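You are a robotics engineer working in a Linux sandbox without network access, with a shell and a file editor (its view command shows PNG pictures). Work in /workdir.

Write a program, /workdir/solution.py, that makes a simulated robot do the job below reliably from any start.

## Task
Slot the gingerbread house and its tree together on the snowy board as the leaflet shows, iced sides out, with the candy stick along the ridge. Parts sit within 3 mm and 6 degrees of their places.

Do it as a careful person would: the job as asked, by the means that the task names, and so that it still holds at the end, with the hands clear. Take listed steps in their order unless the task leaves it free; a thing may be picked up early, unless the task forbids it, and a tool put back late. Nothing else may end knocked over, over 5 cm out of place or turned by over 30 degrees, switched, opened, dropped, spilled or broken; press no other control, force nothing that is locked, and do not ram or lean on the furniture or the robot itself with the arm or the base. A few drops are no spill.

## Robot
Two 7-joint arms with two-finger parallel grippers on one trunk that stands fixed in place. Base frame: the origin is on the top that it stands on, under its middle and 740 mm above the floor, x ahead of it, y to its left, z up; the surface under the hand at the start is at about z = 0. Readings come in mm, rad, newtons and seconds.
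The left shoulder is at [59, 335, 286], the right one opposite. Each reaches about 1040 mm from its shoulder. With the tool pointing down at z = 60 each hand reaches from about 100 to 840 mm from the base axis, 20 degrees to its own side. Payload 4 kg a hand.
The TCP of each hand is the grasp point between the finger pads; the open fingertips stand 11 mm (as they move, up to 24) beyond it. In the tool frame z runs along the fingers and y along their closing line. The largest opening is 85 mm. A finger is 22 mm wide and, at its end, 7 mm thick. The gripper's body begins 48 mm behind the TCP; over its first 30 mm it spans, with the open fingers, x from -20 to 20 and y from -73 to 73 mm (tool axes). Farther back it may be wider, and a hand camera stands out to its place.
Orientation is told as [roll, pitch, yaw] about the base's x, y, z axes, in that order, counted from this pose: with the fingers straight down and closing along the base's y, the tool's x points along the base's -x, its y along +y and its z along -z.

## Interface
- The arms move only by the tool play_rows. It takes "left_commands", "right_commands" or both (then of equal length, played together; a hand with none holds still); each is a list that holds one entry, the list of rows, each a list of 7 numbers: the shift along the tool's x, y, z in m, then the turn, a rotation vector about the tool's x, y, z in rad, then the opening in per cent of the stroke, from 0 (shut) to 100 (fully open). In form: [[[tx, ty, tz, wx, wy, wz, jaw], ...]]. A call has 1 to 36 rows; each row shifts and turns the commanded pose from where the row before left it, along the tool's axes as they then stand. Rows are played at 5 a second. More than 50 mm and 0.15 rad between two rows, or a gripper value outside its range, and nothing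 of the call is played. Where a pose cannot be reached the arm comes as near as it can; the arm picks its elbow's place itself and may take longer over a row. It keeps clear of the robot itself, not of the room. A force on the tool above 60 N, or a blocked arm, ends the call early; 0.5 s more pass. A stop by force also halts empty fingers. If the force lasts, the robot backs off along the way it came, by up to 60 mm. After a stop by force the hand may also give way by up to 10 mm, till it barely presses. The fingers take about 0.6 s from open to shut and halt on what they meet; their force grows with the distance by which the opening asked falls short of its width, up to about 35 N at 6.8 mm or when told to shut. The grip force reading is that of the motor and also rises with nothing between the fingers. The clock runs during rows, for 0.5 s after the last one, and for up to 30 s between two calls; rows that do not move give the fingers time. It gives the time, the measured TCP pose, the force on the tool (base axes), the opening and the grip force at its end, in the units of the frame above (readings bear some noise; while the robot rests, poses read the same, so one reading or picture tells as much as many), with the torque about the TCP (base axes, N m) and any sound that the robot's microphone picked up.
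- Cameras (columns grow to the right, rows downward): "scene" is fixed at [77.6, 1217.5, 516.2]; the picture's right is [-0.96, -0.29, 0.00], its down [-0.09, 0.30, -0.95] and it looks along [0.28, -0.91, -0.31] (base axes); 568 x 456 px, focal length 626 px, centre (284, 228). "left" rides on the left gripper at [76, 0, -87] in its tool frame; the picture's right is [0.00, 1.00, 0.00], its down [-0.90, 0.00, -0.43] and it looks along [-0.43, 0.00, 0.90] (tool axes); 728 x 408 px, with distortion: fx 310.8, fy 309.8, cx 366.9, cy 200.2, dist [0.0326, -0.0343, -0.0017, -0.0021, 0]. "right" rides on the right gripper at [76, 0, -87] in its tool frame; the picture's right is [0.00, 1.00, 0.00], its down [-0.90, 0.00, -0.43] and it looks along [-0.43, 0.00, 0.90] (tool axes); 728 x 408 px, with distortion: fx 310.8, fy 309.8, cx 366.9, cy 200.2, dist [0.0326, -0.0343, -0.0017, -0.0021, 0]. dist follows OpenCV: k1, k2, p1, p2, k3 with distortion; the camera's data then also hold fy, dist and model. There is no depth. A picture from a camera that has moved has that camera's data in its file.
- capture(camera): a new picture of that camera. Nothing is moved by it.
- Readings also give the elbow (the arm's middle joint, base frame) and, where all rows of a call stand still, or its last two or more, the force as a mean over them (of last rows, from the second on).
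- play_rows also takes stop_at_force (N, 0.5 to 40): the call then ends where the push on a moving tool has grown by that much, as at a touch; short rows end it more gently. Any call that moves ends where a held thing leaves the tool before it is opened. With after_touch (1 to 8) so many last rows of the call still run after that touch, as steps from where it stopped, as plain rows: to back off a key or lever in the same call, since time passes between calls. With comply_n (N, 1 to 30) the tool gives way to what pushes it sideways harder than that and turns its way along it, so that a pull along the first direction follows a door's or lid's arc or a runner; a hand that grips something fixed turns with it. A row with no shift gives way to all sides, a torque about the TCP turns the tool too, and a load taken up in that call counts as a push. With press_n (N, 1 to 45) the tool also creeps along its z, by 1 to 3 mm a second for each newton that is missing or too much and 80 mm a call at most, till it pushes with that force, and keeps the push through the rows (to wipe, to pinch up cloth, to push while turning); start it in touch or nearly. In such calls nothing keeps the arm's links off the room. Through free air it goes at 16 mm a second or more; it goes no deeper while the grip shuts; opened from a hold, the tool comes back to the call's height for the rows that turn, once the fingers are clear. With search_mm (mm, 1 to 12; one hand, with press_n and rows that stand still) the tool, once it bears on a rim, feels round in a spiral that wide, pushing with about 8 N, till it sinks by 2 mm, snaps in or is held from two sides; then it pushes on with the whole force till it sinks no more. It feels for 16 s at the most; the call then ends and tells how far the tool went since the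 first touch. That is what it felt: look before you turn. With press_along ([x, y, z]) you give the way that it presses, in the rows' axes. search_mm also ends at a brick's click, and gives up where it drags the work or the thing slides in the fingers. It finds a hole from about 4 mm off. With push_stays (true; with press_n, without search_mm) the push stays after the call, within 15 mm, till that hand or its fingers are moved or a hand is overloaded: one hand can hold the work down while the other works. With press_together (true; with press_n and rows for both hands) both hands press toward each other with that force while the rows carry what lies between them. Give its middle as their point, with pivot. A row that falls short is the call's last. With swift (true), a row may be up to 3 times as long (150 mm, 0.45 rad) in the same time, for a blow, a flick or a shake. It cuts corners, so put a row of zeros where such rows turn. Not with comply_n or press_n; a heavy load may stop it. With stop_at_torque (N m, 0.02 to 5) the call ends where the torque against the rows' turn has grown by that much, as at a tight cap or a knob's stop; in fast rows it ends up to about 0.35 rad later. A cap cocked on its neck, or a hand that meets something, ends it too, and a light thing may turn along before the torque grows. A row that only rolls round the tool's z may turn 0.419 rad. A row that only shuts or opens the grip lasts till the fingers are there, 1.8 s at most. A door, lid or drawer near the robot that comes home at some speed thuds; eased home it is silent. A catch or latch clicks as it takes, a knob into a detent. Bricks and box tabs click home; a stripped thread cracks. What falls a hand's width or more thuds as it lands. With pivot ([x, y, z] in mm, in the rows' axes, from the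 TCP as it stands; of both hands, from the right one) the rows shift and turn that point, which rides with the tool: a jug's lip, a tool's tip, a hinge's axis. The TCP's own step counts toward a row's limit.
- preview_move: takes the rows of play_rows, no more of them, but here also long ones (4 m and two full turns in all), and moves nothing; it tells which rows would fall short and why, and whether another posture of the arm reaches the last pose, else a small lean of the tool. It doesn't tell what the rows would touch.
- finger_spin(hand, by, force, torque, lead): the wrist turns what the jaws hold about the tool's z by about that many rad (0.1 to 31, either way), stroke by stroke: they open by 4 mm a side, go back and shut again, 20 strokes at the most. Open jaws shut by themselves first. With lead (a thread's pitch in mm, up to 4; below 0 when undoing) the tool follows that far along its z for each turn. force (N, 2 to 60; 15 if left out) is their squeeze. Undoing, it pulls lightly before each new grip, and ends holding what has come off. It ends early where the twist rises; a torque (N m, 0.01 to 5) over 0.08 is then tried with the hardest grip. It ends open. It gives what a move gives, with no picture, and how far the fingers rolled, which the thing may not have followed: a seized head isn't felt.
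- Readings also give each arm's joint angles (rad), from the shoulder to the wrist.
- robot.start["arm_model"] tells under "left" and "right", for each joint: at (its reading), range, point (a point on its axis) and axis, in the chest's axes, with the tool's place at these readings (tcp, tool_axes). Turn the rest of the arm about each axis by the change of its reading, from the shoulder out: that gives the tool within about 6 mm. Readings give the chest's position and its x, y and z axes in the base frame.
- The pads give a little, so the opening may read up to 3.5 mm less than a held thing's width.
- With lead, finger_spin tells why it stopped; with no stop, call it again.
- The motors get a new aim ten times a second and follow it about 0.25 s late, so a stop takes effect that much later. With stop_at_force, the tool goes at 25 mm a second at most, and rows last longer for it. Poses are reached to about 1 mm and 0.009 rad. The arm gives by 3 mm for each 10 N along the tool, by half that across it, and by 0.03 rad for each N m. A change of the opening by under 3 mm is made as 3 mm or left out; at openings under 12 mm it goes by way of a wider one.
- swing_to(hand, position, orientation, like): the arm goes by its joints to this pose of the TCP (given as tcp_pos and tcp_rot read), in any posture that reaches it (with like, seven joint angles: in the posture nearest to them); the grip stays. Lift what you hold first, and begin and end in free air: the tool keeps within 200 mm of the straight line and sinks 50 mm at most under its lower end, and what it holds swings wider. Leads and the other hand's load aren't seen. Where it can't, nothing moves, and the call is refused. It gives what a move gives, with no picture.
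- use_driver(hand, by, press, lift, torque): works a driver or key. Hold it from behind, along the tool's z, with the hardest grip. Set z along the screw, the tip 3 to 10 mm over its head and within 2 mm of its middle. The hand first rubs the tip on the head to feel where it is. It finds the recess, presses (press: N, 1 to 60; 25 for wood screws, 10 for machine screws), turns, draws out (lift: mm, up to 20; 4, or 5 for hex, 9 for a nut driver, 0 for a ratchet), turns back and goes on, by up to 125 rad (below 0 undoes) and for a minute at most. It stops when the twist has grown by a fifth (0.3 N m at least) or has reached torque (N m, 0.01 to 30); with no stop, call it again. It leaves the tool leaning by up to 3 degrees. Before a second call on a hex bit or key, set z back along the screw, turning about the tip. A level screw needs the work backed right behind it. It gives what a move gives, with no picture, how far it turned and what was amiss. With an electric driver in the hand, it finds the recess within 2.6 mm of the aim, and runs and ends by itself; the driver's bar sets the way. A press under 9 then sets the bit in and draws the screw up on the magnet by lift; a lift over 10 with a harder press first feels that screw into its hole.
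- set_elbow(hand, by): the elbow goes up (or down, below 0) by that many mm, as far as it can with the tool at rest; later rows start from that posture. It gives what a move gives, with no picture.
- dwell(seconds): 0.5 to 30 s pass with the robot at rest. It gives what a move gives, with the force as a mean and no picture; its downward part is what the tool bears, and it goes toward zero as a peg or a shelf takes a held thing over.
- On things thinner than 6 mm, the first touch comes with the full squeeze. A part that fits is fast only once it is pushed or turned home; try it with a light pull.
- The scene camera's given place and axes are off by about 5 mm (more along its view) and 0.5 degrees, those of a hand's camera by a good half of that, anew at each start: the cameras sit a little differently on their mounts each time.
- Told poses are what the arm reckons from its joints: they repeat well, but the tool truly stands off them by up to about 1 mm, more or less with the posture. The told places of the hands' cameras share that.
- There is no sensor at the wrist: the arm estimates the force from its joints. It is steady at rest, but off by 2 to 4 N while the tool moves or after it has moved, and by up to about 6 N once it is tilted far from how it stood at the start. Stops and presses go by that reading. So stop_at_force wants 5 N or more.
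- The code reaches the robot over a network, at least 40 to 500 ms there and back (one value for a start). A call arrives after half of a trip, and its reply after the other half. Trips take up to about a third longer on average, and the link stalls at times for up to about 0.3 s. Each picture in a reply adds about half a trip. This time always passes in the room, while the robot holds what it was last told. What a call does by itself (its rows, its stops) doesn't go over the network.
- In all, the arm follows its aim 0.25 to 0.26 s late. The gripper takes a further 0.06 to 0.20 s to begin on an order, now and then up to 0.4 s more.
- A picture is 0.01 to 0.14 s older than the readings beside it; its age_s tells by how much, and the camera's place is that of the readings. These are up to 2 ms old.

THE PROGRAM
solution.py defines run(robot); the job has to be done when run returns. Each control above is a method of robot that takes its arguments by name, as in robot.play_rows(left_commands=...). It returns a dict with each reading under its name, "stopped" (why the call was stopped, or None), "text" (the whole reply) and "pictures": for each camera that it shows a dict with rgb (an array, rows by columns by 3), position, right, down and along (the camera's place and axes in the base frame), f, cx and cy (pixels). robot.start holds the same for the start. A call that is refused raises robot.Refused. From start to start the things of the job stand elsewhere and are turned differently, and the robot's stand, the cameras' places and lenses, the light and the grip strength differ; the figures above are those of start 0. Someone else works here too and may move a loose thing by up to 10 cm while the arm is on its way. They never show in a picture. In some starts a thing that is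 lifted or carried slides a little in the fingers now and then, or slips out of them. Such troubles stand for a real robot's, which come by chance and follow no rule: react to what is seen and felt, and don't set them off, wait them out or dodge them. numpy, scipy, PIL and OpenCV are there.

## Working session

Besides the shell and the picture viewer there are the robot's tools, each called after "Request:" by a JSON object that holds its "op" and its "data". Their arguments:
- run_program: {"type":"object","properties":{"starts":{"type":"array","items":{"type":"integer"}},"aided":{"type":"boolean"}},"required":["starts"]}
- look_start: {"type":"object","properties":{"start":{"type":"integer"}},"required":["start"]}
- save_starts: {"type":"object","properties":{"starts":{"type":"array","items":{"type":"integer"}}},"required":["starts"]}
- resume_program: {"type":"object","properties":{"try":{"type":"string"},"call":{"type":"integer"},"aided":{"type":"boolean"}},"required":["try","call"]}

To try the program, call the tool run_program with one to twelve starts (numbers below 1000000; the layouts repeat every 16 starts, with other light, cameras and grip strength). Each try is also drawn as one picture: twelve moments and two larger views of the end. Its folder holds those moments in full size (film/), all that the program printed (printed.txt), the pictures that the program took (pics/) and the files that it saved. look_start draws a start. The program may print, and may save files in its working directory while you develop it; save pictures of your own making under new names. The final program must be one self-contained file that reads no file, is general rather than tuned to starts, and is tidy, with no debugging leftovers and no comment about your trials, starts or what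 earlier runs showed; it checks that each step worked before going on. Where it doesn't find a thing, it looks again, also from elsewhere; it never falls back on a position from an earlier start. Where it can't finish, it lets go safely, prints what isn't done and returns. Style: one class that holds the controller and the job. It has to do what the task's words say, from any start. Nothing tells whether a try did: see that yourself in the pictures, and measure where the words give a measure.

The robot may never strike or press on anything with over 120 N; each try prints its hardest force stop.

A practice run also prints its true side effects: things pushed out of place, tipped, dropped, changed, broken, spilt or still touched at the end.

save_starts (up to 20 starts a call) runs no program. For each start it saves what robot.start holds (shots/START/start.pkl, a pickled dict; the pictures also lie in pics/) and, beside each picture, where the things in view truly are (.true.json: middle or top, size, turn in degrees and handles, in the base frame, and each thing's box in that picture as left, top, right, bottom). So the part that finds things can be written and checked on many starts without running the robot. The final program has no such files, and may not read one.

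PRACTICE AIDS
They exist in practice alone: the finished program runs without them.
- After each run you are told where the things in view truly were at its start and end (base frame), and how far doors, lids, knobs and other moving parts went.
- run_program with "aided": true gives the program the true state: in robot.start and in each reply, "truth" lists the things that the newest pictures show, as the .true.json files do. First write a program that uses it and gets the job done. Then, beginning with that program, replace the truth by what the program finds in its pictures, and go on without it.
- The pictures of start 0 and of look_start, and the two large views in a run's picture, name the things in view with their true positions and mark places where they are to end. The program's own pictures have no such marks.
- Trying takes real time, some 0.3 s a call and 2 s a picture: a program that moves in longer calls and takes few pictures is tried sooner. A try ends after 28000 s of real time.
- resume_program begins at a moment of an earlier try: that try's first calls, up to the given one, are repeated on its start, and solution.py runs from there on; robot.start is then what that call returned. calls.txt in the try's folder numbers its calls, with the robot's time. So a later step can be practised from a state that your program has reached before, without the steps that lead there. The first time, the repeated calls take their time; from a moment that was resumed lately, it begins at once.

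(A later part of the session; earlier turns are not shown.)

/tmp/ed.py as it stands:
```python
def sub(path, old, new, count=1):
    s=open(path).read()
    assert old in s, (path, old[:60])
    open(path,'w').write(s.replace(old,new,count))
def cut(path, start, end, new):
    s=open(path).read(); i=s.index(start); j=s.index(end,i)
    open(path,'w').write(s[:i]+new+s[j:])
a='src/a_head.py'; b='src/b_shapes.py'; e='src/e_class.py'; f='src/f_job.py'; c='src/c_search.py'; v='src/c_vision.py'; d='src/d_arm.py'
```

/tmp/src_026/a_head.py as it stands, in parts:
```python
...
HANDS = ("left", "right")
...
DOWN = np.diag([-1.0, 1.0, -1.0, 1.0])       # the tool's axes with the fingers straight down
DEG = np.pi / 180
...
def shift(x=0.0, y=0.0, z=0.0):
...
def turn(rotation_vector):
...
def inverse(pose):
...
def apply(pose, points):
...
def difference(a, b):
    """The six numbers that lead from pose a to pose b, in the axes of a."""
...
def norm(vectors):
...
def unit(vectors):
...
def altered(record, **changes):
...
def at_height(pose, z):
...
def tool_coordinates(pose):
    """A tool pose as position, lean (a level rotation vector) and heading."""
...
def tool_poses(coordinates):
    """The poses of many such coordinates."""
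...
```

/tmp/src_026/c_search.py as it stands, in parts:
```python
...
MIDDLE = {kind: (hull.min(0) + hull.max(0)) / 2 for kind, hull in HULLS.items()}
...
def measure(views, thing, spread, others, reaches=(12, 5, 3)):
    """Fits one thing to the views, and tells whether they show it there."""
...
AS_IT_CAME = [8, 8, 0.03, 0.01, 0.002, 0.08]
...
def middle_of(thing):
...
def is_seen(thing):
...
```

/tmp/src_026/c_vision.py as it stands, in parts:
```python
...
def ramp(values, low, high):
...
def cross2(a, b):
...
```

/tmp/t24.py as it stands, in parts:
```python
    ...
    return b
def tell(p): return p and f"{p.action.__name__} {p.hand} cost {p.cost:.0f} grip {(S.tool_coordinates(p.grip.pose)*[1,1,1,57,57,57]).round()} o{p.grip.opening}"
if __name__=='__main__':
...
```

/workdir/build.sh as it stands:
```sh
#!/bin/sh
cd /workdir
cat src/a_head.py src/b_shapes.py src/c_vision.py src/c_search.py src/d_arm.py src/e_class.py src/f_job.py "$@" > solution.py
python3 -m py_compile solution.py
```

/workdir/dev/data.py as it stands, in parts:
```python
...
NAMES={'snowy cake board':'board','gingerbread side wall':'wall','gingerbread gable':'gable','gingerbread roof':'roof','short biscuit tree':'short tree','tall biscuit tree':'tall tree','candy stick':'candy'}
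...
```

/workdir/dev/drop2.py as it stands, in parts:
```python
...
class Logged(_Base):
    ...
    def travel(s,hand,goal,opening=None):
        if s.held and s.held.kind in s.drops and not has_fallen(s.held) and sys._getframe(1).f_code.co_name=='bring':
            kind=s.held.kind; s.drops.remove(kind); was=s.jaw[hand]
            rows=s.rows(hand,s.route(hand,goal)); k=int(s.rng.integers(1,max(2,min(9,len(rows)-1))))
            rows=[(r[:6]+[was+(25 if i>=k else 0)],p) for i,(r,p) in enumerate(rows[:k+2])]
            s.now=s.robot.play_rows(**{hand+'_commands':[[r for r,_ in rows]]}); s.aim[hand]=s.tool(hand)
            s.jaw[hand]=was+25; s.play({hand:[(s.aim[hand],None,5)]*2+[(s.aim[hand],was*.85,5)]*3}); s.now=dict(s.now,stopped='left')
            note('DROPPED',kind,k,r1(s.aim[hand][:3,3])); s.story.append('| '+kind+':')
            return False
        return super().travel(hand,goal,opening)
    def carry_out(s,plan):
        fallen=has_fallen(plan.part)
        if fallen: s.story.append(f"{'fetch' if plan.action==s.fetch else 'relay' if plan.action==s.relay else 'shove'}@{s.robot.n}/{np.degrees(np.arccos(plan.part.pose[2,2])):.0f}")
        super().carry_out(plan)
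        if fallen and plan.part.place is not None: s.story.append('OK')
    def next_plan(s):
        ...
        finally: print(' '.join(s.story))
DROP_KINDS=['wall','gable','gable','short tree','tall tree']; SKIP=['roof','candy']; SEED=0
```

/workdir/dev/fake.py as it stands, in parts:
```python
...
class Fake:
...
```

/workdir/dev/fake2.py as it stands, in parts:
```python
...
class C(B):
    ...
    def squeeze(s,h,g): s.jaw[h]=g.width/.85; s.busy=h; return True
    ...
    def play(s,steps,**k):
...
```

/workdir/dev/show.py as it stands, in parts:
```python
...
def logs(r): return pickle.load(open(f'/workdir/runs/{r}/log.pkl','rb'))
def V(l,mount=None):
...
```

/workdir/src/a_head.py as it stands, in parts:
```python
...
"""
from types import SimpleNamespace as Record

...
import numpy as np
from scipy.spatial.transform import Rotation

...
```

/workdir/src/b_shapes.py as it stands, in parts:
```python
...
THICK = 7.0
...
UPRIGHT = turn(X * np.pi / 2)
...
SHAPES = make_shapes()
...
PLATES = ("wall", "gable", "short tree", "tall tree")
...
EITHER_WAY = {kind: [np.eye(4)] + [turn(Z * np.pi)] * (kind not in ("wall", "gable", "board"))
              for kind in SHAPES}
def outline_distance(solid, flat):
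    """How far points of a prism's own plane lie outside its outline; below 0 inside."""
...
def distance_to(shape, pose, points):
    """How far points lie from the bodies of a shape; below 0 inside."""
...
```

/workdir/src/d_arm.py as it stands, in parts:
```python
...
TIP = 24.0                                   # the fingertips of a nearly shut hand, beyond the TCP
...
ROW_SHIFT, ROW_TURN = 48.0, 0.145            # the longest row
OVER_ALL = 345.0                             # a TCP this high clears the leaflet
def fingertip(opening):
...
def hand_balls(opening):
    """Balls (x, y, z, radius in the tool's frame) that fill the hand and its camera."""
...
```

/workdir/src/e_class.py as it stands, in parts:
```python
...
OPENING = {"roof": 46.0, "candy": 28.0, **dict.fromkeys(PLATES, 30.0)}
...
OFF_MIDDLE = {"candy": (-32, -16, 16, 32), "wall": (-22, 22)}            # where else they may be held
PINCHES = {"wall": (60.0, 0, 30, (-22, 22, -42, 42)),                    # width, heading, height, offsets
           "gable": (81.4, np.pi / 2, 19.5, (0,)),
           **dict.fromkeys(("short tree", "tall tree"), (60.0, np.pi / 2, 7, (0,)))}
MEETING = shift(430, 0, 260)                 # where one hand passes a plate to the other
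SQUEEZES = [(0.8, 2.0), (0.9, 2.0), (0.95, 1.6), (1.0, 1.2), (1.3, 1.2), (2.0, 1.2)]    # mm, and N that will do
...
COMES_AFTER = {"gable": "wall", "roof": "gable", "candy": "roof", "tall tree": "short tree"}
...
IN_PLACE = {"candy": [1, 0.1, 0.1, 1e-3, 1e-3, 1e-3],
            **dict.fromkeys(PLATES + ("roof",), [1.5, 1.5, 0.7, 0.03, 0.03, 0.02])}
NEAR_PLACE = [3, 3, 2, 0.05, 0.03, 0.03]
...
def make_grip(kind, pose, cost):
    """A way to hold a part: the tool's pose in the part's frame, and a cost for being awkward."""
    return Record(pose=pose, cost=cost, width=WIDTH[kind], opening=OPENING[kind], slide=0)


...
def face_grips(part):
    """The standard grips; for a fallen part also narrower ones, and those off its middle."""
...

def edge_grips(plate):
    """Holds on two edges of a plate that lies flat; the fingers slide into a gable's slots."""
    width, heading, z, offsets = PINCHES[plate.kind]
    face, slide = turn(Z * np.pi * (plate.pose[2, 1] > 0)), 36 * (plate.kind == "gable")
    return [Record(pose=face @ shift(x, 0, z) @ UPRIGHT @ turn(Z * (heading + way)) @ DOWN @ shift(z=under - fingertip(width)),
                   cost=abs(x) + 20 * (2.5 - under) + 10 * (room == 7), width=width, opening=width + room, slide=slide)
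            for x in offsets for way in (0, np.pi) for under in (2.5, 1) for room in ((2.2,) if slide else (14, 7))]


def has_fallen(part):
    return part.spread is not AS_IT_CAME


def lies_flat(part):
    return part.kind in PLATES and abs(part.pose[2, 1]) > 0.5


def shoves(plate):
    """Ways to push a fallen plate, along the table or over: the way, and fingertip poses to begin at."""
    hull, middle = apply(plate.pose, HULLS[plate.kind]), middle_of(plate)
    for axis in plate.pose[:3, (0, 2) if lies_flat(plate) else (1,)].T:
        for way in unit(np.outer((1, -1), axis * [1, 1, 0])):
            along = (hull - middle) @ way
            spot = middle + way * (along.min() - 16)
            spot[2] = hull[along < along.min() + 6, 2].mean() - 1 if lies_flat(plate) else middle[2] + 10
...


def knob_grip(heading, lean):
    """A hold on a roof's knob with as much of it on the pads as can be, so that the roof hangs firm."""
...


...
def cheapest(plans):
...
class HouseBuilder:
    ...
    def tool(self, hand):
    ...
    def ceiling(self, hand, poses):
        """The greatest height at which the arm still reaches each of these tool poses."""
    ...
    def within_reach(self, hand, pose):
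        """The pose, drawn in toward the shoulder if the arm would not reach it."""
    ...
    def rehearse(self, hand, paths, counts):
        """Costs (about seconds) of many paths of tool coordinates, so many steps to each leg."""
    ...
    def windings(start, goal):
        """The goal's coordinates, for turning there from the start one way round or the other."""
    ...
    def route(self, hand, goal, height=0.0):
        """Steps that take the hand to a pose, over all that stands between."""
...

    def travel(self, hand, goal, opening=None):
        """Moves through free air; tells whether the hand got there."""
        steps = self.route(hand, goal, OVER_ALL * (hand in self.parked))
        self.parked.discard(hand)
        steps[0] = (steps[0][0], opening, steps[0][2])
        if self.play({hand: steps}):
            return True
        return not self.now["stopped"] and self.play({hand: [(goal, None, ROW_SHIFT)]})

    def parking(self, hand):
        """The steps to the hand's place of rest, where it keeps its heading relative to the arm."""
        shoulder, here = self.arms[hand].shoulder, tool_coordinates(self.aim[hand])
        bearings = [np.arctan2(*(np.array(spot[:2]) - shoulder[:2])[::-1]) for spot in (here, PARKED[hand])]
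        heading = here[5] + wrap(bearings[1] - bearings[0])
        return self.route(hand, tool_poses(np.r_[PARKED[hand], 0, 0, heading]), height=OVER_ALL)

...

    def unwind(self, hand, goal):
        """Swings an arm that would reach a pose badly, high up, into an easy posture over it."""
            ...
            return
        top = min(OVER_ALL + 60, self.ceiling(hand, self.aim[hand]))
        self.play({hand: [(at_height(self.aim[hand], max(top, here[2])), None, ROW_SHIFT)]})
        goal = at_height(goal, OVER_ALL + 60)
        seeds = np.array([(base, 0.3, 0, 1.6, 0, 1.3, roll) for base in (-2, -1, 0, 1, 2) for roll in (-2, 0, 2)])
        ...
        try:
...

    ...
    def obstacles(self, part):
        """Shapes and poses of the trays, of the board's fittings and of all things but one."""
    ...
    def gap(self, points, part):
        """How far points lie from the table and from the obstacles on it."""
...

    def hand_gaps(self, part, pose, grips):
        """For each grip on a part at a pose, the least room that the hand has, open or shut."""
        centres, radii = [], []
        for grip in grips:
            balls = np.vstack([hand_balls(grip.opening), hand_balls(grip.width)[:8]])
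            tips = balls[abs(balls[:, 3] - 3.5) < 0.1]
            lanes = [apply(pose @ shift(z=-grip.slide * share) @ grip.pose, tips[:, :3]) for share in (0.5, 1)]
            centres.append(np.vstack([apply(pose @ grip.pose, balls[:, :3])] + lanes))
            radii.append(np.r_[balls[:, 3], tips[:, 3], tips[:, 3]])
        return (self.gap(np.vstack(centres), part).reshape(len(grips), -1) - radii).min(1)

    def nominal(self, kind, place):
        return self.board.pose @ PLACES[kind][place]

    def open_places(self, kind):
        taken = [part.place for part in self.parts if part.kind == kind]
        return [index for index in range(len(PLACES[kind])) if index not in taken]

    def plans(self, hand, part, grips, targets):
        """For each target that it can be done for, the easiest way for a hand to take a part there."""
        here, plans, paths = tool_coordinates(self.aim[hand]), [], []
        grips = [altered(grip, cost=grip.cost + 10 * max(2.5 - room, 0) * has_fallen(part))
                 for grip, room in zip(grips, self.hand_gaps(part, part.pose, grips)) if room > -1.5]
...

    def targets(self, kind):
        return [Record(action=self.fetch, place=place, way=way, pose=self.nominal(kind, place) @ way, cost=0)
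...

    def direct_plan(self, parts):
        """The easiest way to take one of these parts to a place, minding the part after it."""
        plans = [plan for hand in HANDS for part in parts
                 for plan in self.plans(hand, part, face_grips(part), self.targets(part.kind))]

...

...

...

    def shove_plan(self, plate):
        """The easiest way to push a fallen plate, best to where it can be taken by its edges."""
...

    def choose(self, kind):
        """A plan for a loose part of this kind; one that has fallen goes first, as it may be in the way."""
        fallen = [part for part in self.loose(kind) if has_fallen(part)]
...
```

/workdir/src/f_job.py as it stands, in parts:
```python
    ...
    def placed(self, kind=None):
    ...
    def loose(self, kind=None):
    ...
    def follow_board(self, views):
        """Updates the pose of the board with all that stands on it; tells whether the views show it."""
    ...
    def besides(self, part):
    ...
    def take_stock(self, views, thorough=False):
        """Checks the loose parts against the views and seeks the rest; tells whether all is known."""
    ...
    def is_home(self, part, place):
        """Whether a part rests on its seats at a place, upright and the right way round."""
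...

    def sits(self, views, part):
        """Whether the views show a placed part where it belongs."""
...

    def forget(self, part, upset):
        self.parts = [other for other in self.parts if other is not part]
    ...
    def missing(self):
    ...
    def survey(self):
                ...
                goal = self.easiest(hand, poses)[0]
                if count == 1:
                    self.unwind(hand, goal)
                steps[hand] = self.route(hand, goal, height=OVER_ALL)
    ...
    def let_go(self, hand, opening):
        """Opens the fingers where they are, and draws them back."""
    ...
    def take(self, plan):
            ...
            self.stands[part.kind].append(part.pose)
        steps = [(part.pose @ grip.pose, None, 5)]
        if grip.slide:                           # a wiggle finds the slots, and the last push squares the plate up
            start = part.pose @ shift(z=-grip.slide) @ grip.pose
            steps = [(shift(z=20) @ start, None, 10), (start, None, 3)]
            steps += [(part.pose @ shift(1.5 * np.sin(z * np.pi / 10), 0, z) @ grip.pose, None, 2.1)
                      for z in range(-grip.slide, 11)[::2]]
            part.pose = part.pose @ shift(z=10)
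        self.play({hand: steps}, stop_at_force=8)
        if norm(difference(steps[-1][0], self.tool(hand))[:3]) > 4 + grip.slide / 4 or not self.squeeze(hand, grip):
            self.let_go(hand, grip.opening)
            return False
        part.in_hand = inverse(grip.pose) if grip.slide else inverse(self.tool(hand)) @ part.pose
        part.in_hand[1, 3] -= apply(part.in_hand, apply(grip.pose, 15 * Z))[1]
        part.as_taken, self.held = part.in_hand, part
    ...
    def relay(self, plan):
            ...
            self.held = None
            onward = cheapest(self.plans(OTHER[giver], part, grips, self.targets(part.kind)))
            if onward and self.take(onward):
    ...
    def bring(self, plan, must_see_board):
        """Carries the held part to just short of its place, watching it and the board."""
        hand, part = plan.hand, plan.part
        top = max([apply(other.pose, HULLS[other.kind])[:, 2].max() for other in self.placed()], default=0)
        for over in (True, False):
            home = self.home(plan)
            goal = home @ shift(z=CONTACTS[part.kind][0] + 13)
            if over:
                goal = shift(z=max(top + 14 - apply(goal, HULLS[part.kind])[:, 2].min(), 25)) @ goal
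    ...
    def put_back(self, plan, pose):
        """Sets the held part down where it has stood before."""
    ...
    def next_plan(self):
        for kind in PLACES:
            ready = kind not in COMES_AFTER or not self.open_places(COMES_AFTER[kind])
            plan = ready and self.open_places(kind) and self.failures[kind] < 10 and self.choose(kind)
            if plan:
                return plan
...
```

```bash
cd /workdir; cat > /tmp/e4.py <<'E'
exec(open('/tmp/ed.py').read())
sub(a,'from scipy.spatial.transform import Rotation','from scipy.optimize import linprog\nfrom scipy.spatial.transform import Rotation')
cut(e,'PINCHES = ','MEETING =','''TREE_PINCHES = [(0, 5, 60.0, 0), (0, -1, 60.0, 8), (0, 10.5, 60.0, 8), (0, 32, 49.2, 25)]
PINCHES = {"wall": [(x, 30, 60.0, abs(x)) for x in (-22, 22, -42, 42)],  # on a flat plate: x, z, width and cost
           "gable": [(0, 19.5, 81.4, 0)], "short tree": TREE_PINCHES, "tall tree": TREE_PINCHES}
''')
sub(e,'opening=OPENING[kind], slide=0)','opening=OPENING[kind], lead=[])')
cut(e,'def edge_grips(','def has_fallen','''def edge_grips(plate):
    """Holds on two edges of a plate that lies flat; a gable is held by its slots."""
    face, grips = turn(Z * np.pi * (plate.pose[2, 1] > 0)), []
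    for (x, z, width, cost), way, under in product(PINCHES[plate.kind], (1, -1), (2.5, 1)):
        heading = way * np.pi / 2 + np.pi / 2 * (plate.kind == "wall")
        pose = face @ shift(x, 0, z) @ UPRIGHT @ turn(Z * heading) @ DOWN @ shift(z=under - fingertip(width))
        grip = Record(pose=pose, cost=cost + 20 * (2.5 - under), width=width, opening=width + 14, lead=[])
        if plate.kind == "gable":
            grips.append(altered(grip, opening=width + 2.2, lead=into_slots(np.sign(pose[2, 0]), fingertip(width))))
        else:
            grips += [grip, altered(grip, opening=width + 7, cost=grip.cost + 10)]
    return grips


def into_slots(way, tip):
    """Tool poses, relative to the grip, that wiggle the fingers corner first into a gable's slots and up to their ends."""
    corner = shift(11 * way, 0, tip)
    return [shift(way * (depth - 30.5), 1.5 * np.sin(depth * np.pi / 10) * (depth < 30))
            @ corner @ turn(-Y * way * 30 * DEG * ramp(depth, 26, 10)) @ inverse(corner) for depth in range(-8, 38, 2)]


''')
sub(a,'from types import','from itertools import product\nfrom types import')
cut(e,'def shoves(','def knob_grip','''def inner_points(plate):
    """Points all over the middle plane of a plate."""
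    grid = np.mgrid[-62.5:63:5, 1.5:108:4.75].reshape(2, -1).T
    solid = SHAPES[plate.kind][0]
    inner = grid[outline_distance(solid, grid) < -0.5]
    return apply(solid.frame, np.c_[inner, np.zeros(len(inner))])


def touches(plate, way):
    """Holds of the shut hand from which it can push a plate that way: through its middle if flat, else over."""
    points = apply(plate.pose, inner_points(plate))
    middle = points.mean(0)
    lane = points[abs(cross2(way, points - middle)) < 13]
    spot = middle + way * (((lane - middle) @ way).min() - 18)
    spot[2] = lane[np.argmin(lane @ way), 2] - 1 if lies_flat(plate) else middle[2] + 10
    poses = tool_poses(np.array([np.r_[spot + TIP * Z, 0, 0, np.arctan2(way[1], way[0]) + k * np.pi / 2]
                                 for k in range(4)]))
    return [Record(pose=inverse(plate.pose) @ pose, cost=0, width=4.0, opening=4.0, lead=[]) for pose in poses]


def slides(plate, way, relief):
    """The poses that a flat plate rests in as it is pushed one way in steps, till it meets something."""
    pose, inner, caught = plate.pose, inner_points(plate), np.inf
    for _ in range(18):
        points = apply(pose, inner)
        middle, ground = points.mean(0), relief(points) + THICK / 2
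        free = ground < points[:, 2] + 2.5
        if (~free).sum() > caught or not free.any():
            return
        caught = (~free).sum()
        plane = np.c_[points[:, :2] - middle[:2], np.ones(len(points))]
        *slope, height = linprog(Z, -plane[free], -ground[free], bounds=[(-1, 1), (-1, 1), (0, None)]).x
        tip = np.cross(pose[:3, 1] * np.sign(pose[2, 1]), unit(Z - np.r_[slope, 0]))
        pose = shift(*middle[:2], height) @ turn(tip) @ shift(*-middle) @ pose
        yield pose
        pose = shift(*way * STEP) @ pose


''')
sub(e,'MEETING =','STEP = 5.0                                   # by which the pushing of a plate is thought through\nMEETING =')
cut(e,'    def hand_gaps(self','    def nominal(','''    def hand_gaps(self, part, pose, grips):
        """For each grip on a part at a pose, the least room that the hand has, open or shut."""
        centres, radii = [], []
        for grip in grips:
            balls = np.vstack([hand_balls(grip.opening), hand_balls(grip.width)[:4]])
            for lead in [np.eye(4)] + grip.lead[:-6:6]:
                centres.append(apply(pose @ grip.pose @ lead, balls[:, :3]))
                radii.append(balls[:, 3])
        return (self.gap(np.vstack(centres), part) - np.concatenate(radii)).reshape(len(grips), -1).min(1)

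    def relief(self, part):
        """Two functions: the height of the obstacles at points near a part, and whether a point is amid them."""
        origin = middle_of(part)[:2] - 300
        heights = np.zeros((600, 600), np.float32)
        hulls = [apply(shift(*-origin) @ pose, solid.hull) for shape, pose in self.obstacles(part) for solid in shape]
        for hull in sorted(hulls, key=lambda hull: hull[:, 2].max()):
            cv2.fillConvexPoly(heights, cv2.convexHull(hull[:, :2].round().astype(np.int32)), hull[:, 2].max())
        outline = cv2.convexHull(np.vstack(hulls + [(300, 300, 0)])[:, :2].astype(np.float32))
        return (lambda points: heights[tuple((points[:, :2] - origin).round().astype(int).T[::-1])],
                lambda point: cv2.pointPolygonTest(outline, (point[:2] - origin).tolist(), True) > -20)

''')
cut(e,'    def targets(self, kind):','    def direct_plan','''    def is_due(self, kind):
        return kind not in COMES_AFTER or not self.open_places(COMES_AFTER[kind])

    def targets(self, part):
        """The places that a part can go to now; a fallen plate that has none goes back to its holder."""
        kind, targets = part.kind, []
        fallen = [other for other in self.loose() if has_fallen(other) and other is not part]
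        for place in self.open_places(kind) if self.is_due(kind) else []:
            pose = self.nominal(kind, place)
            rim = apply(pose, SHAPES[kind][0].edges[:, 0])
            if all(distance_to(SHAPES[other.kind], other.pose, rim).min() > 1 for other in fallen):
                targets += [Record(action=self.fetch, place=place, way=way, pose=pose @ way, cost=0)
                            for way in EITHER_WAY[kind]]
        if not targets and has_fallen(part) and kind in PLATES:
            targets = [Record(action=self.fetch, place=None, pose=pose, cost=0) for pose in self.stands[kind]
                       if all(norm((other.pose - pose)[:3, 3]) > 20 for other in self.besides(part))][-1:]
        return targets

''')
sub(e,'face_grips(part), self.targets(part.kind))]','face_grips(part), self.targets(part))]')
cut(e,'    def shove_plan(self','    def choose(','''    def can_pinch(self, plate, pose):
        grips = edge_grips(plate)
        picks = [pose @ grip.pose for grip, room in zip(grips, self.hand_gaps(plate, pose, grips)) if room > -0.5]
        return any(self.ceiling(hand, pick) > pick[2, 3] + 40 for pick in picks for hand in HANDS)

    def pushes(self, plate, way, fingers):
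        """Lengths by which a flat plate can be pushed, with costs: low if it can be pinched there and nearby."""
        relief, amid = self.relief(plate)
        tips, pinchable = apply(fingers, hand_balls(4.0)[:4, :3]), []
        for count, pose in enumerate(slides(plate, way, relief)):
            if (relief(tips + way * STEP * count) > tips[:, 2] - 3).any() or not amid(apply(pose, MIDDLE[plate.kind])):
                break
            if count % 2:
                pinchable.append(self.can_pinch(plate, pose))
        lacks = np.convolve(~np.array([False] + pinchable + [False]), (20, 100, 20), "valid")
        return [(STEP * (2 * k + 1), lack + (k if lack < 100 else -k)) for k, lack in enumerate(lacks[:len(pinchable)]) if k]

    def shove_plan(self, plate):
        """The easiest way to push a flat plate to where it can be pinched, or to lay down one that stands badly."""
        plans = []
        for angle in np.arange(0, 360, 30 if lies_flat(plate) else 180) * DEG:
            way = apply(turn(Z * angle), unit(plate.pose[:3, 2 if lies_flat(plate) else 1] * [1, 1, 0]))
            grips = touches(plate, way)
            if lies_flat(plate):
                pushes = self.pushes(plate, way, plate.pose @ grips[0].pose)
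            else:
                rim = apply(plate.pose, SHAPES[plate.kind][0].edges[::4, 0])
                pushes = [(30, -min(self.gap(rim[rim[:, 2] > 30] + way * 30, plate).min(initial=20), 20))]
            targets = [Record(action=self.shove, place=None, pose=shift(*way * (length + 7)) @ plate.pose, cost=cost)
                       for length, cost in pushes]
            plans += [plan for hand in HANDS for plan in self.plans(hand, plate, grips, targets)]
        return cheapest(plans)

''')
sub(e,'''        """A plan for a loose part of this kind; one that has fallen goes first, as it may be in the way."""''','''        """A plan for a loose part of this kind; one that has fallen goes first, as it may be in the way."""''')
cut(f,'        steps = [(part.pose @ grip.pose, None, 5)]','        part.in_hand[1, 3] -=','''        steps = [(part.pose @ grip.pose, None, 5)]
        if grip.lead:
            path = [part.pose @ grip.pose @ lead for lead in grip.lead]
            steps = [(shift(z=20) @ path[0], None, 10)] + [(pose, None, 3) for pose in path]
        self.play({hand: steps}, stop_at_force=8)
        short = norm(difference(steps[-1][0], self.tool(hand))[:3])
        if short > (10 if grip.lead else 4) or not self.squeeze(hand, grip):
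            self.let_go(hand, grip.opening)
            return False
        part.in_hand = inverse(grip.pose) if grip.lead else inverse(self.tool(hand)) @ part.pose
''')
sub(f,'self.targets(part.kind)))','self.targets(part)))')
sub(f,'''        hand, part = plan.hand, plan.part
        for attempt, aside in enumerate((0, 0, 1.7, -1.7, 0)):''','''        hand, part = plan.hand, plan.part
        if plan.place is None:
            self.put_back(plan, plan.pose)
            part.spread = AS_IT_CAME
            return False
        for attempt, aside in enumerate((0, 0, 1.7, -1.7, 0)):''')
sub(f,'''            ready = kind not in COMES_AFTER or not self.open_places(COMES_AFTER[kind])
            plan = ready and self.open_places(kind) and self.failures[kind] < 10 and self.choose(kind)
''','''            plan = self.failures[kind] < 10 and self.choose(kind)
''')
cut(f,'    def sits(self','    def forget(','''    def probe(self, views, part, spread, reaches):
        """A copy of a placed part, fitted to the views; one that may lean in its rails is tried leaning, too."""
        leans = (0, -9, 9, -19, 19) if part.kind in ("wall", "short tree") else (0,)
        probes = [altered(part, pose=part.pose @ turn(X * lean * DEG), bonus=0.04 * (lean == 0)) for lean in leans]
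        for probe in probes:
            measure(views, probe, spread, self.besides(part), reaches)
        return max(probes, key=lambda probe: probe.support + probe.bonus)

    def sits(self, views, part):
        """Whether the views show a placed part where it belongs."""
        probe = self.probe(views, part, IN_PLACE[part.kind], (6, 3, 3))
        part.support = probe.support
        return is_seen(probe) and self.is_home(probe, part.place)

    def inspect(self, views, part):
        """Judges a placed part: one that is seen off its place counts as loose, one that is gone is forgotten."""
        if self.sits(views, part):
            return
        probe = self.probe(views, part, NEAR_PLACE, (12, 5, 3))
        if is_seen(probe):
            if not self.is_home(probe, part.place):
                part.pose, part.place = probe.pose, None
        elif probe.shown > 60 and max(part.support, probe.support) < 0.35:
            self.forget(part, upset=True)

''')
cut(e,'    def travel(self','    def parking(','''    def travel(self, hand, goal, opening=None):
        """Moves through free air, if need be by way of another posture; tells whether the hand got there."""
        for last_try in (False, True):
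            steps = self.route(hand, goal, OVER_ALL * (hand in self.parked))
            self.parked.discard(hand)
            steps[0] = (steps[0][0], opening, steps[0][2])
            if self.play({hand: steps}) or not self.now["stopped"] and self.play({hand: [(goal, None, ROW_SHIFT)]}):
                return True
            margins = self.arms[hand].limits[:, 1] - abs(self.joints(hand))
            if last_try or self.now["stopped"] or margins[::2].min() > 0.1:
                return False
            self.unwind(hand, goal)

''')
cut(e,'    def unwind(self','        top = min(OVER_ALL + 60','''    def is_wound_up(self, hand, goal):
        """Whether the arm would reach a pose badly from the posture that it is in."""
        here, joints = tool_coordinates(self.aim[hand]), self.joints(hand)
        direct = np.array([[here, self.windings(here, tool_coordinates(goal))[0]]])
        return self.rehearse(hand, direct, [10])[0] >= 14 or (joints[1] <= 0 and abs(joints[0]) >= 1.5)

    def unwind(self, hand, goal):
        """Swings the arm, high up, into an easy posture over a pose."""
        arm, here = self.arms[hand], tool_coordinates(self.aim[hand])
''')
sub(e,'goal = at_height(goal, OVER_ALL + 60)','goal = self.within_reach(hand, at_height(goal, OVER_ALL + 60))')
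sub(f,'''                if count == 1:
                    self.unwind(hand, goal)''','''                if count == 1 and self.is_wound_up(hand, goal):
                    self.unwind(hand, goal)''')
E
python3 /tmp/e4.py; sed -i "s/^    for run,call,n,kind in .*/    for run,call,n,kind in [('028_start0',208,0,'gable'),('028_start0',208,0,'wall'),('028_start1',138,1,'gable'),('028_start1',361,1,'gable'),('028_start1',407,1,'short tree'),('028_start1',419,1,'short tree'),('028_start3',122,3,'wall'),('028_start3',122,3,'gable'),('026_start5',45,5,'wall'),('025_start7',200,7,'gable')]:/" /tmp/t24.py; sed -i 's/ o{p.grip.opening}"/ o{p.grip.opening} place {p.place} move {(p.ends[1]-p.ends[0])[:2,3].round()}"/' /tmp/t24.py; python3 /tmp/t24.py;  python3 dev/fake.py 2 0 ; python3 dev/fake2.py 1 4
```

```text
028_start0 208 [array([ 455., -113.,   21.])] 13 relay right cost 9 grip [  0. -10.  20.  90.  -0.  90.] o83.60000000000001 place None move [-60.  90.] True 0.1
028_start0 208 [array([443.,   9.,  22.])] 13 shove left cost 28 grip [-71. -24.  25.  98.  -1. -90.] o4.0 place None move [-33.  40.] True 2.1
028_start1 138 [array([294.,  -3.,  16.])] 13 relay left cost 17 grip [  0. -10.  20.  90.  -0. -90.] o83.60000000000001 place None move [145.   2.] True 0.1
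028_start1 361 [] 12 None None 0.0
028_start1 407 [] 12 None None 0.0
028_start1 419 [array([551., -84.,  11.])] 13 relay right cost 59 grip [  0.  19.  32. -90.   0. -90.] o56.2 place None move [-122.   75.] True 0.1
028_start3 122 [array([445., 105.,  44.]), array([492.,  16.,  42.])] 13 fetch right cost 3 grip [  0.   0.  52.   0.  -0. 179.] o30.0 place 1 move [  5. -10.] True 0.3
028_start3 122 [array([495.,  57.,  55.])] 13 shove right cost 10 grip [-12.  24. 119. -80. -42. -62.] o4.0 place None move [-72. -40.] True 1.4
026_start5 45 [array([ 530., -268.,    9.])] 13 relay right cost 72 grip [-42.  17.  30. -90.   0. 179.] o74.0 place None move [-62. 298.] True 0.1
025_start7 200 [array([ 544., -330.,    8.])] 13 shove right cost 6 grip [ -75.  -24.   43.   95.    2. -178.] o4.0 place None move [-21.  36.] True 1.0
0 t 311 {'joint': (0.15, 'wall', 'r7'), 'miss': (-0.0, 'tall tree', ''), 'leaf': (69.06, 'tall tree', '')} r4/0 r7/0 r5/0 r5/0 r15/18 r22/28 r78/20 r4/0 r5/0 
0 wall {'joint': (0.23, 'wall', 'l7'), 'leaf': (58.35, 'relay', '')} l26/90 -> True r4/0 []
1 gable {'joint': (-0.15, 'relay', 'l7'), 'leaf': (62.15, 'relay', '')} r3/0 r7/0 r19/90 -> True r13/0 []
2 short tree {'joint': (0.23, 'short tree', 'r7'), 'leaf': (65.57, 'relay', '')} r21/90 -> True []
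3 tall tree {'joint': (0.14, 'relay', 'l6'), 'leaf': (60.45, 'relay', '')} l4/0 l6/90 -> True []
```

```bash
cd /workdir; cat > /tmp/t26.py <<'E'
import sys; sys.path.insert(0,'/tmp')
from t24 import *
R=show.S
def restock(run,call,n):
    L=show.logs(run); own=[l for l in L if l['call']<=call][-3:]
    f=Fake(n); b=R.HouseBuilder(f); T=[R.Record(**t) for t in own[-1]['things']]
    for t in T:
        if t.kind!='board' and list(t.spread)==list(R.AS_IT_CAME): t.spread=R.AS_IT_CAME
    b.board=[t for t in T if t.kind=='board'][0]; b.parts=[t for t in T if t.kind!='board']
    first=[l for l in L if len(l['things'])==10][0]
    for t in first['things']:
        if t['kind']!='board' and not any(p.spread is R.AS_IT_CAME and R.norm((p.pose-t['pose'])[:3,3])<20 for p in b.parts): b.stands[t['kind']].append(t['pose'])
    b.calibrated={'left','right'}; b.mounts[own[0]['hand']]=own[0]['mount']; b.upset=set(b.missing())
    b.take_stock([show.V(l) for l in own]); return b
if __name__=='__main__':
  for run,call,n,kind in [('028_start1',361,1,'gable'),('028_start1',407,1,'short tree'),('028_start0',617,0,'wall'),('026_start2',41,2,'wall'),('026_start2',177,2,'tall tree'),('026_start7',41,7,'wall')]:
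    b=restock(run,call,n); t=time.time(); p=b.choose(kind); q=[x for x in b.loose(kind) if R.has_fallen(x)]
    print(run,call,[R.middle_of(x).round() for x in q],tell(p),p and R.has_fallen(p.part),round(time.time()-t,1))
E
python3 /tmp/t26.py; cat > /tmp/t27.py <<'E'
import sys; sys.path.insert(0,'/tmp')
from t26 import *
import glob
from data import NAMES
res={}
for run in sorted(glob.glob('runs/027*')+glob.glob('runs/028*')+glob.glob('runs/020*')):
    run=run[5:]; L=show.logs(run); b=R.HouseBuilder(Fake(0)); b.calibrated={'left','right'}
    for l in L:
        if l['tag']!='check': continue
        T=[R.Record(**t) for t in l['things']]; b.board=T[0]; b.parts=T[1:]; v=[show.V(l)]; b.mounts[l['hand']]=l['mount']
        near=[p for p in b.placed()]; kinds=[p.kind for p in near]
        part=None
        if set(kinds)=={'wall'}: part=min(near,key=lambda p:abs(R.norm((l['tool']@R.shift(-50))[:2,3]-p.pose[:2,3])))
        elif 'short tree' in kinds and 'tall tree' not in kinds and R.norm((l['tool']@R.shift(-50))[:2,3]-b.placed('short tree')[0].pose[:2,3])<10: part=b.placed('short tree')[0]
        if part is None: continue
        b.follow_board(v); ok=b.sits(v,part)
        tr=[t for t in l['truth'] if NAMES.get(t['name'])==part.kind]
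        tilt=min(tr,key=lambda t:R.norm(R.middle_of(part)-t['centre']))['tilt'] if tr else None
        res.setdefault((part.kind,tilt,bool(ok)),[]).append(f"{run[-2:]}:{l['call']}")
for k,v in sorted(res.items(),key=str): print(k,len(v),v[:4])
E
python3 /tmp/t27.py
```

```text
028_start1 361 [array([ 435., -148.,   18.])] shove right cost 3 grip [ 39. -26. -15.  80.   5. -56.] o4.0 place None move [-21.  -6.] True 0.9
028_start1 407 [array([527., -48.,  22.])] relay left cost 29 grip [  0. -19.  32.  90.  -0. -90.] o63.2 place None move [-100.   60.] True 0.2
028_start0 617 [array([439.,   3.,  35.])] None None 0.6
026_start2 41 [array([ 732., -132.,   14.])] shove right cost 135 grip [  71.   23.   20. -109.    0.  179.] o4.0 place None move [ 57. -72.] True 1.4
026_start2 177 [array([376.,  67.,  27.])] shove left cost -17 grip [ 33. -18.  21.   0. 106. -90.] o4.0 place None move [-25. -27.] True 0.1
026_start7 41 [array([ 745., -121.,    8.])] shove right cost 140 grip [  70.   25.   25.  -98.   -1. -179.] o4.0 place None move [ 35. -39.] True 1.5
('short tree', 0, True) 14 ['32:330', '33:306', '34:330', '36:214']
('short tree', 5, False) 2 ['38:280', '43:210']
('wall', 0, True) 35 ['32:84', '32:109', '33:90', '33:113']
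('wall', 101, False) 1 ['t3:167']
('wall', 20, False) 1 ['t0:156']
('wall', 3, False) 2 ['38:67', '39:69']
('wall', 60, False) 1 ['t3:402']
```

```bash
cd /workdir; cat > /tmp/e5.py <<'E'
exec(open('/tmp/ed.py').read())
cut(e,'    def can_pinch(self','    def shove_plan(','''    def pinch_room(self, plate, pose):
        """The room for the best pinch on a flat plate at a pose; below 0 if it is hemmed in or out of reach."""
        grips = edge_grips(plate)
        picks = np.array([pose @ grip.pose for grip in grips])
        spare = np.max([self.ceiling(hand, picks) for hand in HANDS], 0) - picks[:, 2, 3] - 40
        return np.minimum(self.hand_gaps(plate, pose, grips) + 0.5, spare / 5).max()

    def pushes(self, plate, way, fingers):
        """Lengths by which a flat plate can be pushed, with costs: low if it can be pinched there and nearby."""
        relief, amid = self.relief(plate)
        tips, lacks = apply(fingers, hand_balls(4.0)[:4, :3]), [100]
        for count, pose in enumerate(slides(plate, way, relief)):
            if (relief(tips + way * STEP * count) > tips[:, 2] - 3).any() or not amid(apply(pose, MIDDLE[plate.kind])):
                break
            if count % 2:
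                room = self.pinch_room(plate, pose)
                lacks.append(count / 2 if room > 0 else 100 - 4 * room - count / 2)
        lacks.append(100)
        return [(STEP * (2 * k - 1), lacks[k] + (lacks[k - 1] + lacks[k + 1]) / 5) for k in range(2, len(lacks) - 1)]

''')
sub('dev/drop2.py',"s.play({hand:[(s.aim[hand],None,5)]*2+[(s.aim[hand],was*.85,5)]*3})","s.play({hand:[(s.aim[hand],None,5)]})")
sub('dev/drop2.py',"DROP_KINDS=['wall','gable','gable','short tree','tall tree']; SKIP=['roof','candy']; SEED=0","DROP_KINDS=['wall','wall','short tree','tall tree']; SKIP=['gable','roof','candy']; SEED=0")
sub('dev/drop2.py',"        if fallen and plan.part.place is not None","        if fallen and plan.place is None and plan.action==s.fetch: s.story.append('store')\n        if fallen and plan.part.place is not None")
E
python3 /tmp/e5.py; python3 /tmp/t26.py;  ./build.sh dev/logged.py dev/drop2.py; tail -1 solution.py
```

```text
028_start1 361 [array([ 435., -148.,   18.])] shove right cost 4 grip [ 39. -26. -15.  80.   5. -56.] o4.0 place None move [-21.  -6.] True 0.9
028_start1 407 [array([527., -48.,  22.])] relay left cost 29 grip [  0. -19.  32.  90.  -0. -90.] o63.2 place None move [-100.   60.] True 0.2
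028_start0 617 [array([439.,   3.,  35.])] None None 0.7
026_start2 41 [array([ 732., -132.,   14.])] shove right cost 203 grip [  71.   23.   20. -109.    0.  179.] o4.0 place None move [ 57. -72.] True 1.7
026_start2 177 [array([376.,  67.,  27.])] shove left cost -17 grip [ 33. -18.  21.   0. 106. -90.] o4.0 place None move [-25. -27.] True 0.2
026_start7 41 [array([ 745., -121.,    8.])] shove right cost 220 grip [  66.   21.  -13.  -98.   -1. -149.] o4.0 place None move [ 40. -13.] True 1.2
DROP_KINDS=['wall','wall','short tree','tall tree']; SKIP=['gable','roof','candy']; SEED=0
```

```bash
cd /workdir && ls && cat build.sh && wc -l src/*.py solution.py && cat dev/drop2.py && cat dev/logged.py
```

```text
__pycache__
build.sh
dev
pics
runs
shots
solution.py
src
start0
#!/bin/sh
cd /workdir
cat src/a_head.py src/b_shapes.py src/c_vision.py src/c_search.py src/d_arm.py src/e_class.py src/f_job.py "$@" > solution.py
python3 -m py_compile solution.py
    98 src/a_head.py
   158 src/b_shapes.py
   256 src/c_search.py
   207 src/c_vision.py
    68 src/d_arm.py
   522 src/e_class.py
   471 src/f_job.py
  1870 solution.py
  3650 total

# ---- development only: lets go of parts on the way, to rehearse the recovery
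_Base=Logged
class Logged(_Base):
    def __init__(s,robot):
        super().__init__(robot); s.rng=np.random.default_rng(int(robot.start['pictures']['left']['rgb'].astype(int).sum())%9973+SEED); s.drops=list(DROP_KINDS); s.story=[]
    def travel(s,hand,goal,opening=None):
        if s.held and s.held.kind in s.drops and not has_fallen(s.held) and sys._getframe(1).f_code.co_name=='bring':
            kind=s.held.kind; s.drops.remove(kind); was=s.jaw[hand]
            rows=s.rows(hand,s.route(hand,goal)); k=int(s.rng.integers(1,max(2,min(9,len(rows)-1))))
            rows=[(r[:6]+[was+(25 if i>=k else 0)],p) for i,(r,p) in enumerate(rows[:k+2])]
            s.now=s.robot.play_rows(**{hand+'_commands':[[r for r,_ in rows]]}); s.aim[hand]=s.tool(hand)
            s.jaw[hand]=was+25; s.play({hand:[(s.aim[hand],None,5)]}); s.now=dict(s.now,stopped='left')
            note('DROPPED',kind,k,r1(s.aim[hand][:3,3])); s.story.append('| '+kind+':')
            return False
        return super().travel(hand,goal,opening)
    def carry_out(s,plan):
        fallen=has_fallen(plan.part)
        if fallen: s.story.append(f"{'fetch' if plan.action==s.fetch else 'relay' if plan.action==s.relay else 'shove'}@{s.robot.n}/{np.degrees(np.arccos(plan.part.pose[2,2])):.0f}")
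        super().carry_out(plan)
        if fallen and plan.place is None and plan.action==s.fetch: s.story.append('store')
        if fallen and plan.part.place is not None: s.story.append('OK')
    def next_plan(s):
        for k in SKIP: s.failures[k]=99
        return super().next_plan()
    def build(s):
        try: super().build()
        finally: print(' '.join(s.story))
DROP_KINDS=['wall','wall','short tree','tall tree']; SKIP=['gable','roof','candy']; SEED=0


# ---- development only: logs pictures, and compares with the truth when there is one
import pickle, time, sys, traceback
NAMES={'snowy cake board':'board','gingerbread side wall':'wall','gingerbread gable':'gable','gingerbread roof':'roof','short biscuit tree':'short tree','tall biscuit tree':'tall tree','candy stick':'candy'}
LOG=[]; OUT=[]
def note(*a): OUT.append(' '.join(map(str,a)))
def r1(v): return np.round(v,1).tolist()
class Spy:
    def __init__(s,robot): s.r=robot; s.start=robot.start; s.Refused=robot.Refused; s.truth=[]; s.n=0; s.pics={}
    def __getattr__(s,name):
        def call(**kw):
            r=getattr(s.r,name)(**kw); s.n+=name!='preview_move'
            if name=='capture': s.pics[kw['camera']]=(r['pictures'][kw['camera']],r.get('truth',[]),s.n)
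            else:
                extra=[l for l in r['text'].split('\n') if ':' not in l or any(w in l for w in ('sound','short','reach','thud'))]
                if r['stopped'] or extra: note('   !',s.n,r['t'],r['stopped'],str(extra)[:300])
            return r
        return call
class Logged(HouseBuilder):
    def look(self,*hands):
        views=super().look(*hands); tag=sys._getframe(1).f_code.co_name
        if tag=='look_at_load': tag=sys._getframe(3).f_code.co_name
        for v in views:
            p,truth,n=self.robot.pics[v.hand]; q=dict(p); q['rgb']=cv2.imencode('.png',p['rgb'])[1]
            LOG.append(dict(tag=tag,call=n,hand=v.hand,pic=q,truth=truth,tool=v.tool,opening=self.now[v.hand+'_opening'],t=self.now['t'],mount=self.mounts[v.hand].copy(),
                            held=self.held and dict(vars(self.held)),things=[dict(vars(t)) for t in self.things()]))
        self.truth=[t for v in views for t in self.robot.pics[v.hand][1]]
        return views
    def err(self,part):
        T=[t for t in self.truth if NAMES.get(t['name'])==part.kind]
        s=f"{part.kind} s{getattr(part,'support',0):.2f}"
        if not T: return s
        m=middle_of(part)+4*Z*(part.kind=='board'); t=min(T,key=lambda t:norm(m-t['centre']))
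        return s+f" err{r1(part.pose[:3,:3].T@(m-t['centre']))} tilt{t['tilt']}"
    def off(self,part,place):
        return r1(min((difference(self.nominal(part.kind,place)@w@shift(*MIDDLE[part.kind]),part.pose@shift(*MIDDLE[part.kind]))*[1,1,1,57,57,57] for w in EITHER_WAY[part.kind]),key=norm))
def traced(name,after):
    def method(self,*a,**k):
        r=getattr(HouseBuilder,name)(self,*a,**k)
        try: note(self.robot.n,round(self.now['t'],1),name,r if isinstance(r,(bool,np.bool_)) else '',after(self,r,*a))
        except Exception as e: note(name,'log error',repr(e))
        return r
    if hasattr(HouseBuilder,name): setattr(Logged,name,method)
traced('take_stock',lambda s,r,*a:'; '.join(s.err(p)+'F'*(getattr(p,'spread',0) is ANY_WAY) for p in s.things() if getattr(p,'place',None) is None)+f' missing {s.missing()}')
traced('calibrate',lambda s,r,h:f"{h} {r1(s.mounts[h][:3,3])} {s.err(s.board)}" if sum(' calibrate True '+h in l for l in OUT)==0 else '')
traced('next_plan',lambda s,r:r and f"{r.part.kind} {r.hand} place {r.place} cost {r.cost:.0f} grip {r1(tool_coordinates(r.grip.pose)*[1,1,1,57,57,57])}")
traced('close_in',lambda s,r,h,p,*a:s.err(p))
traced('squeeze',lambda s,r,h,*a:f"{s.now[h+'_opening']} {s.now[h+'_grip_force']}N")
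traced('look_at_load',lambda s,r,h:f"{s.err(s.held)} moved{r1(difference(s.held.as_taken,s.held.in_hand)*[1,1,1,57,57,57])} o{s.now[h+'_opening']}")
traced('bring',lambda s,r,p,*a:s.err(s.board))
traced('slot_in',lambda s,r,p,*a:f"off{s.off(p.part,p.place)} f{s.now[p.hand+'_ft_force']}")
traced('check',lambda s,r,h,p:s.err(p)+f" place {p.place} off{min((s.off(p,i) for i in range(len(PLACES[p.kind]))),key=norm)}")
def run(robot):
    b=Logged(Spy(robot))
    try: b.build()
    except Exception: print(traceback.format_exc()[-900:])
    finally:
        pickle.dump(LOG,open('log.pkl','wb')); open('trace.txt','w').write('\n'.join(OUT)+'\n')
traced('relay',lambda s,r,p:''); traced('shove',lambda s,r,p:r1((p.ends[1]-p.ends[0])[:3,3]))
traced('take',lambda s,r,p:f"{p.hand} {p.part.kind} f{s.now[p.hand+'_ft_force']}")
```

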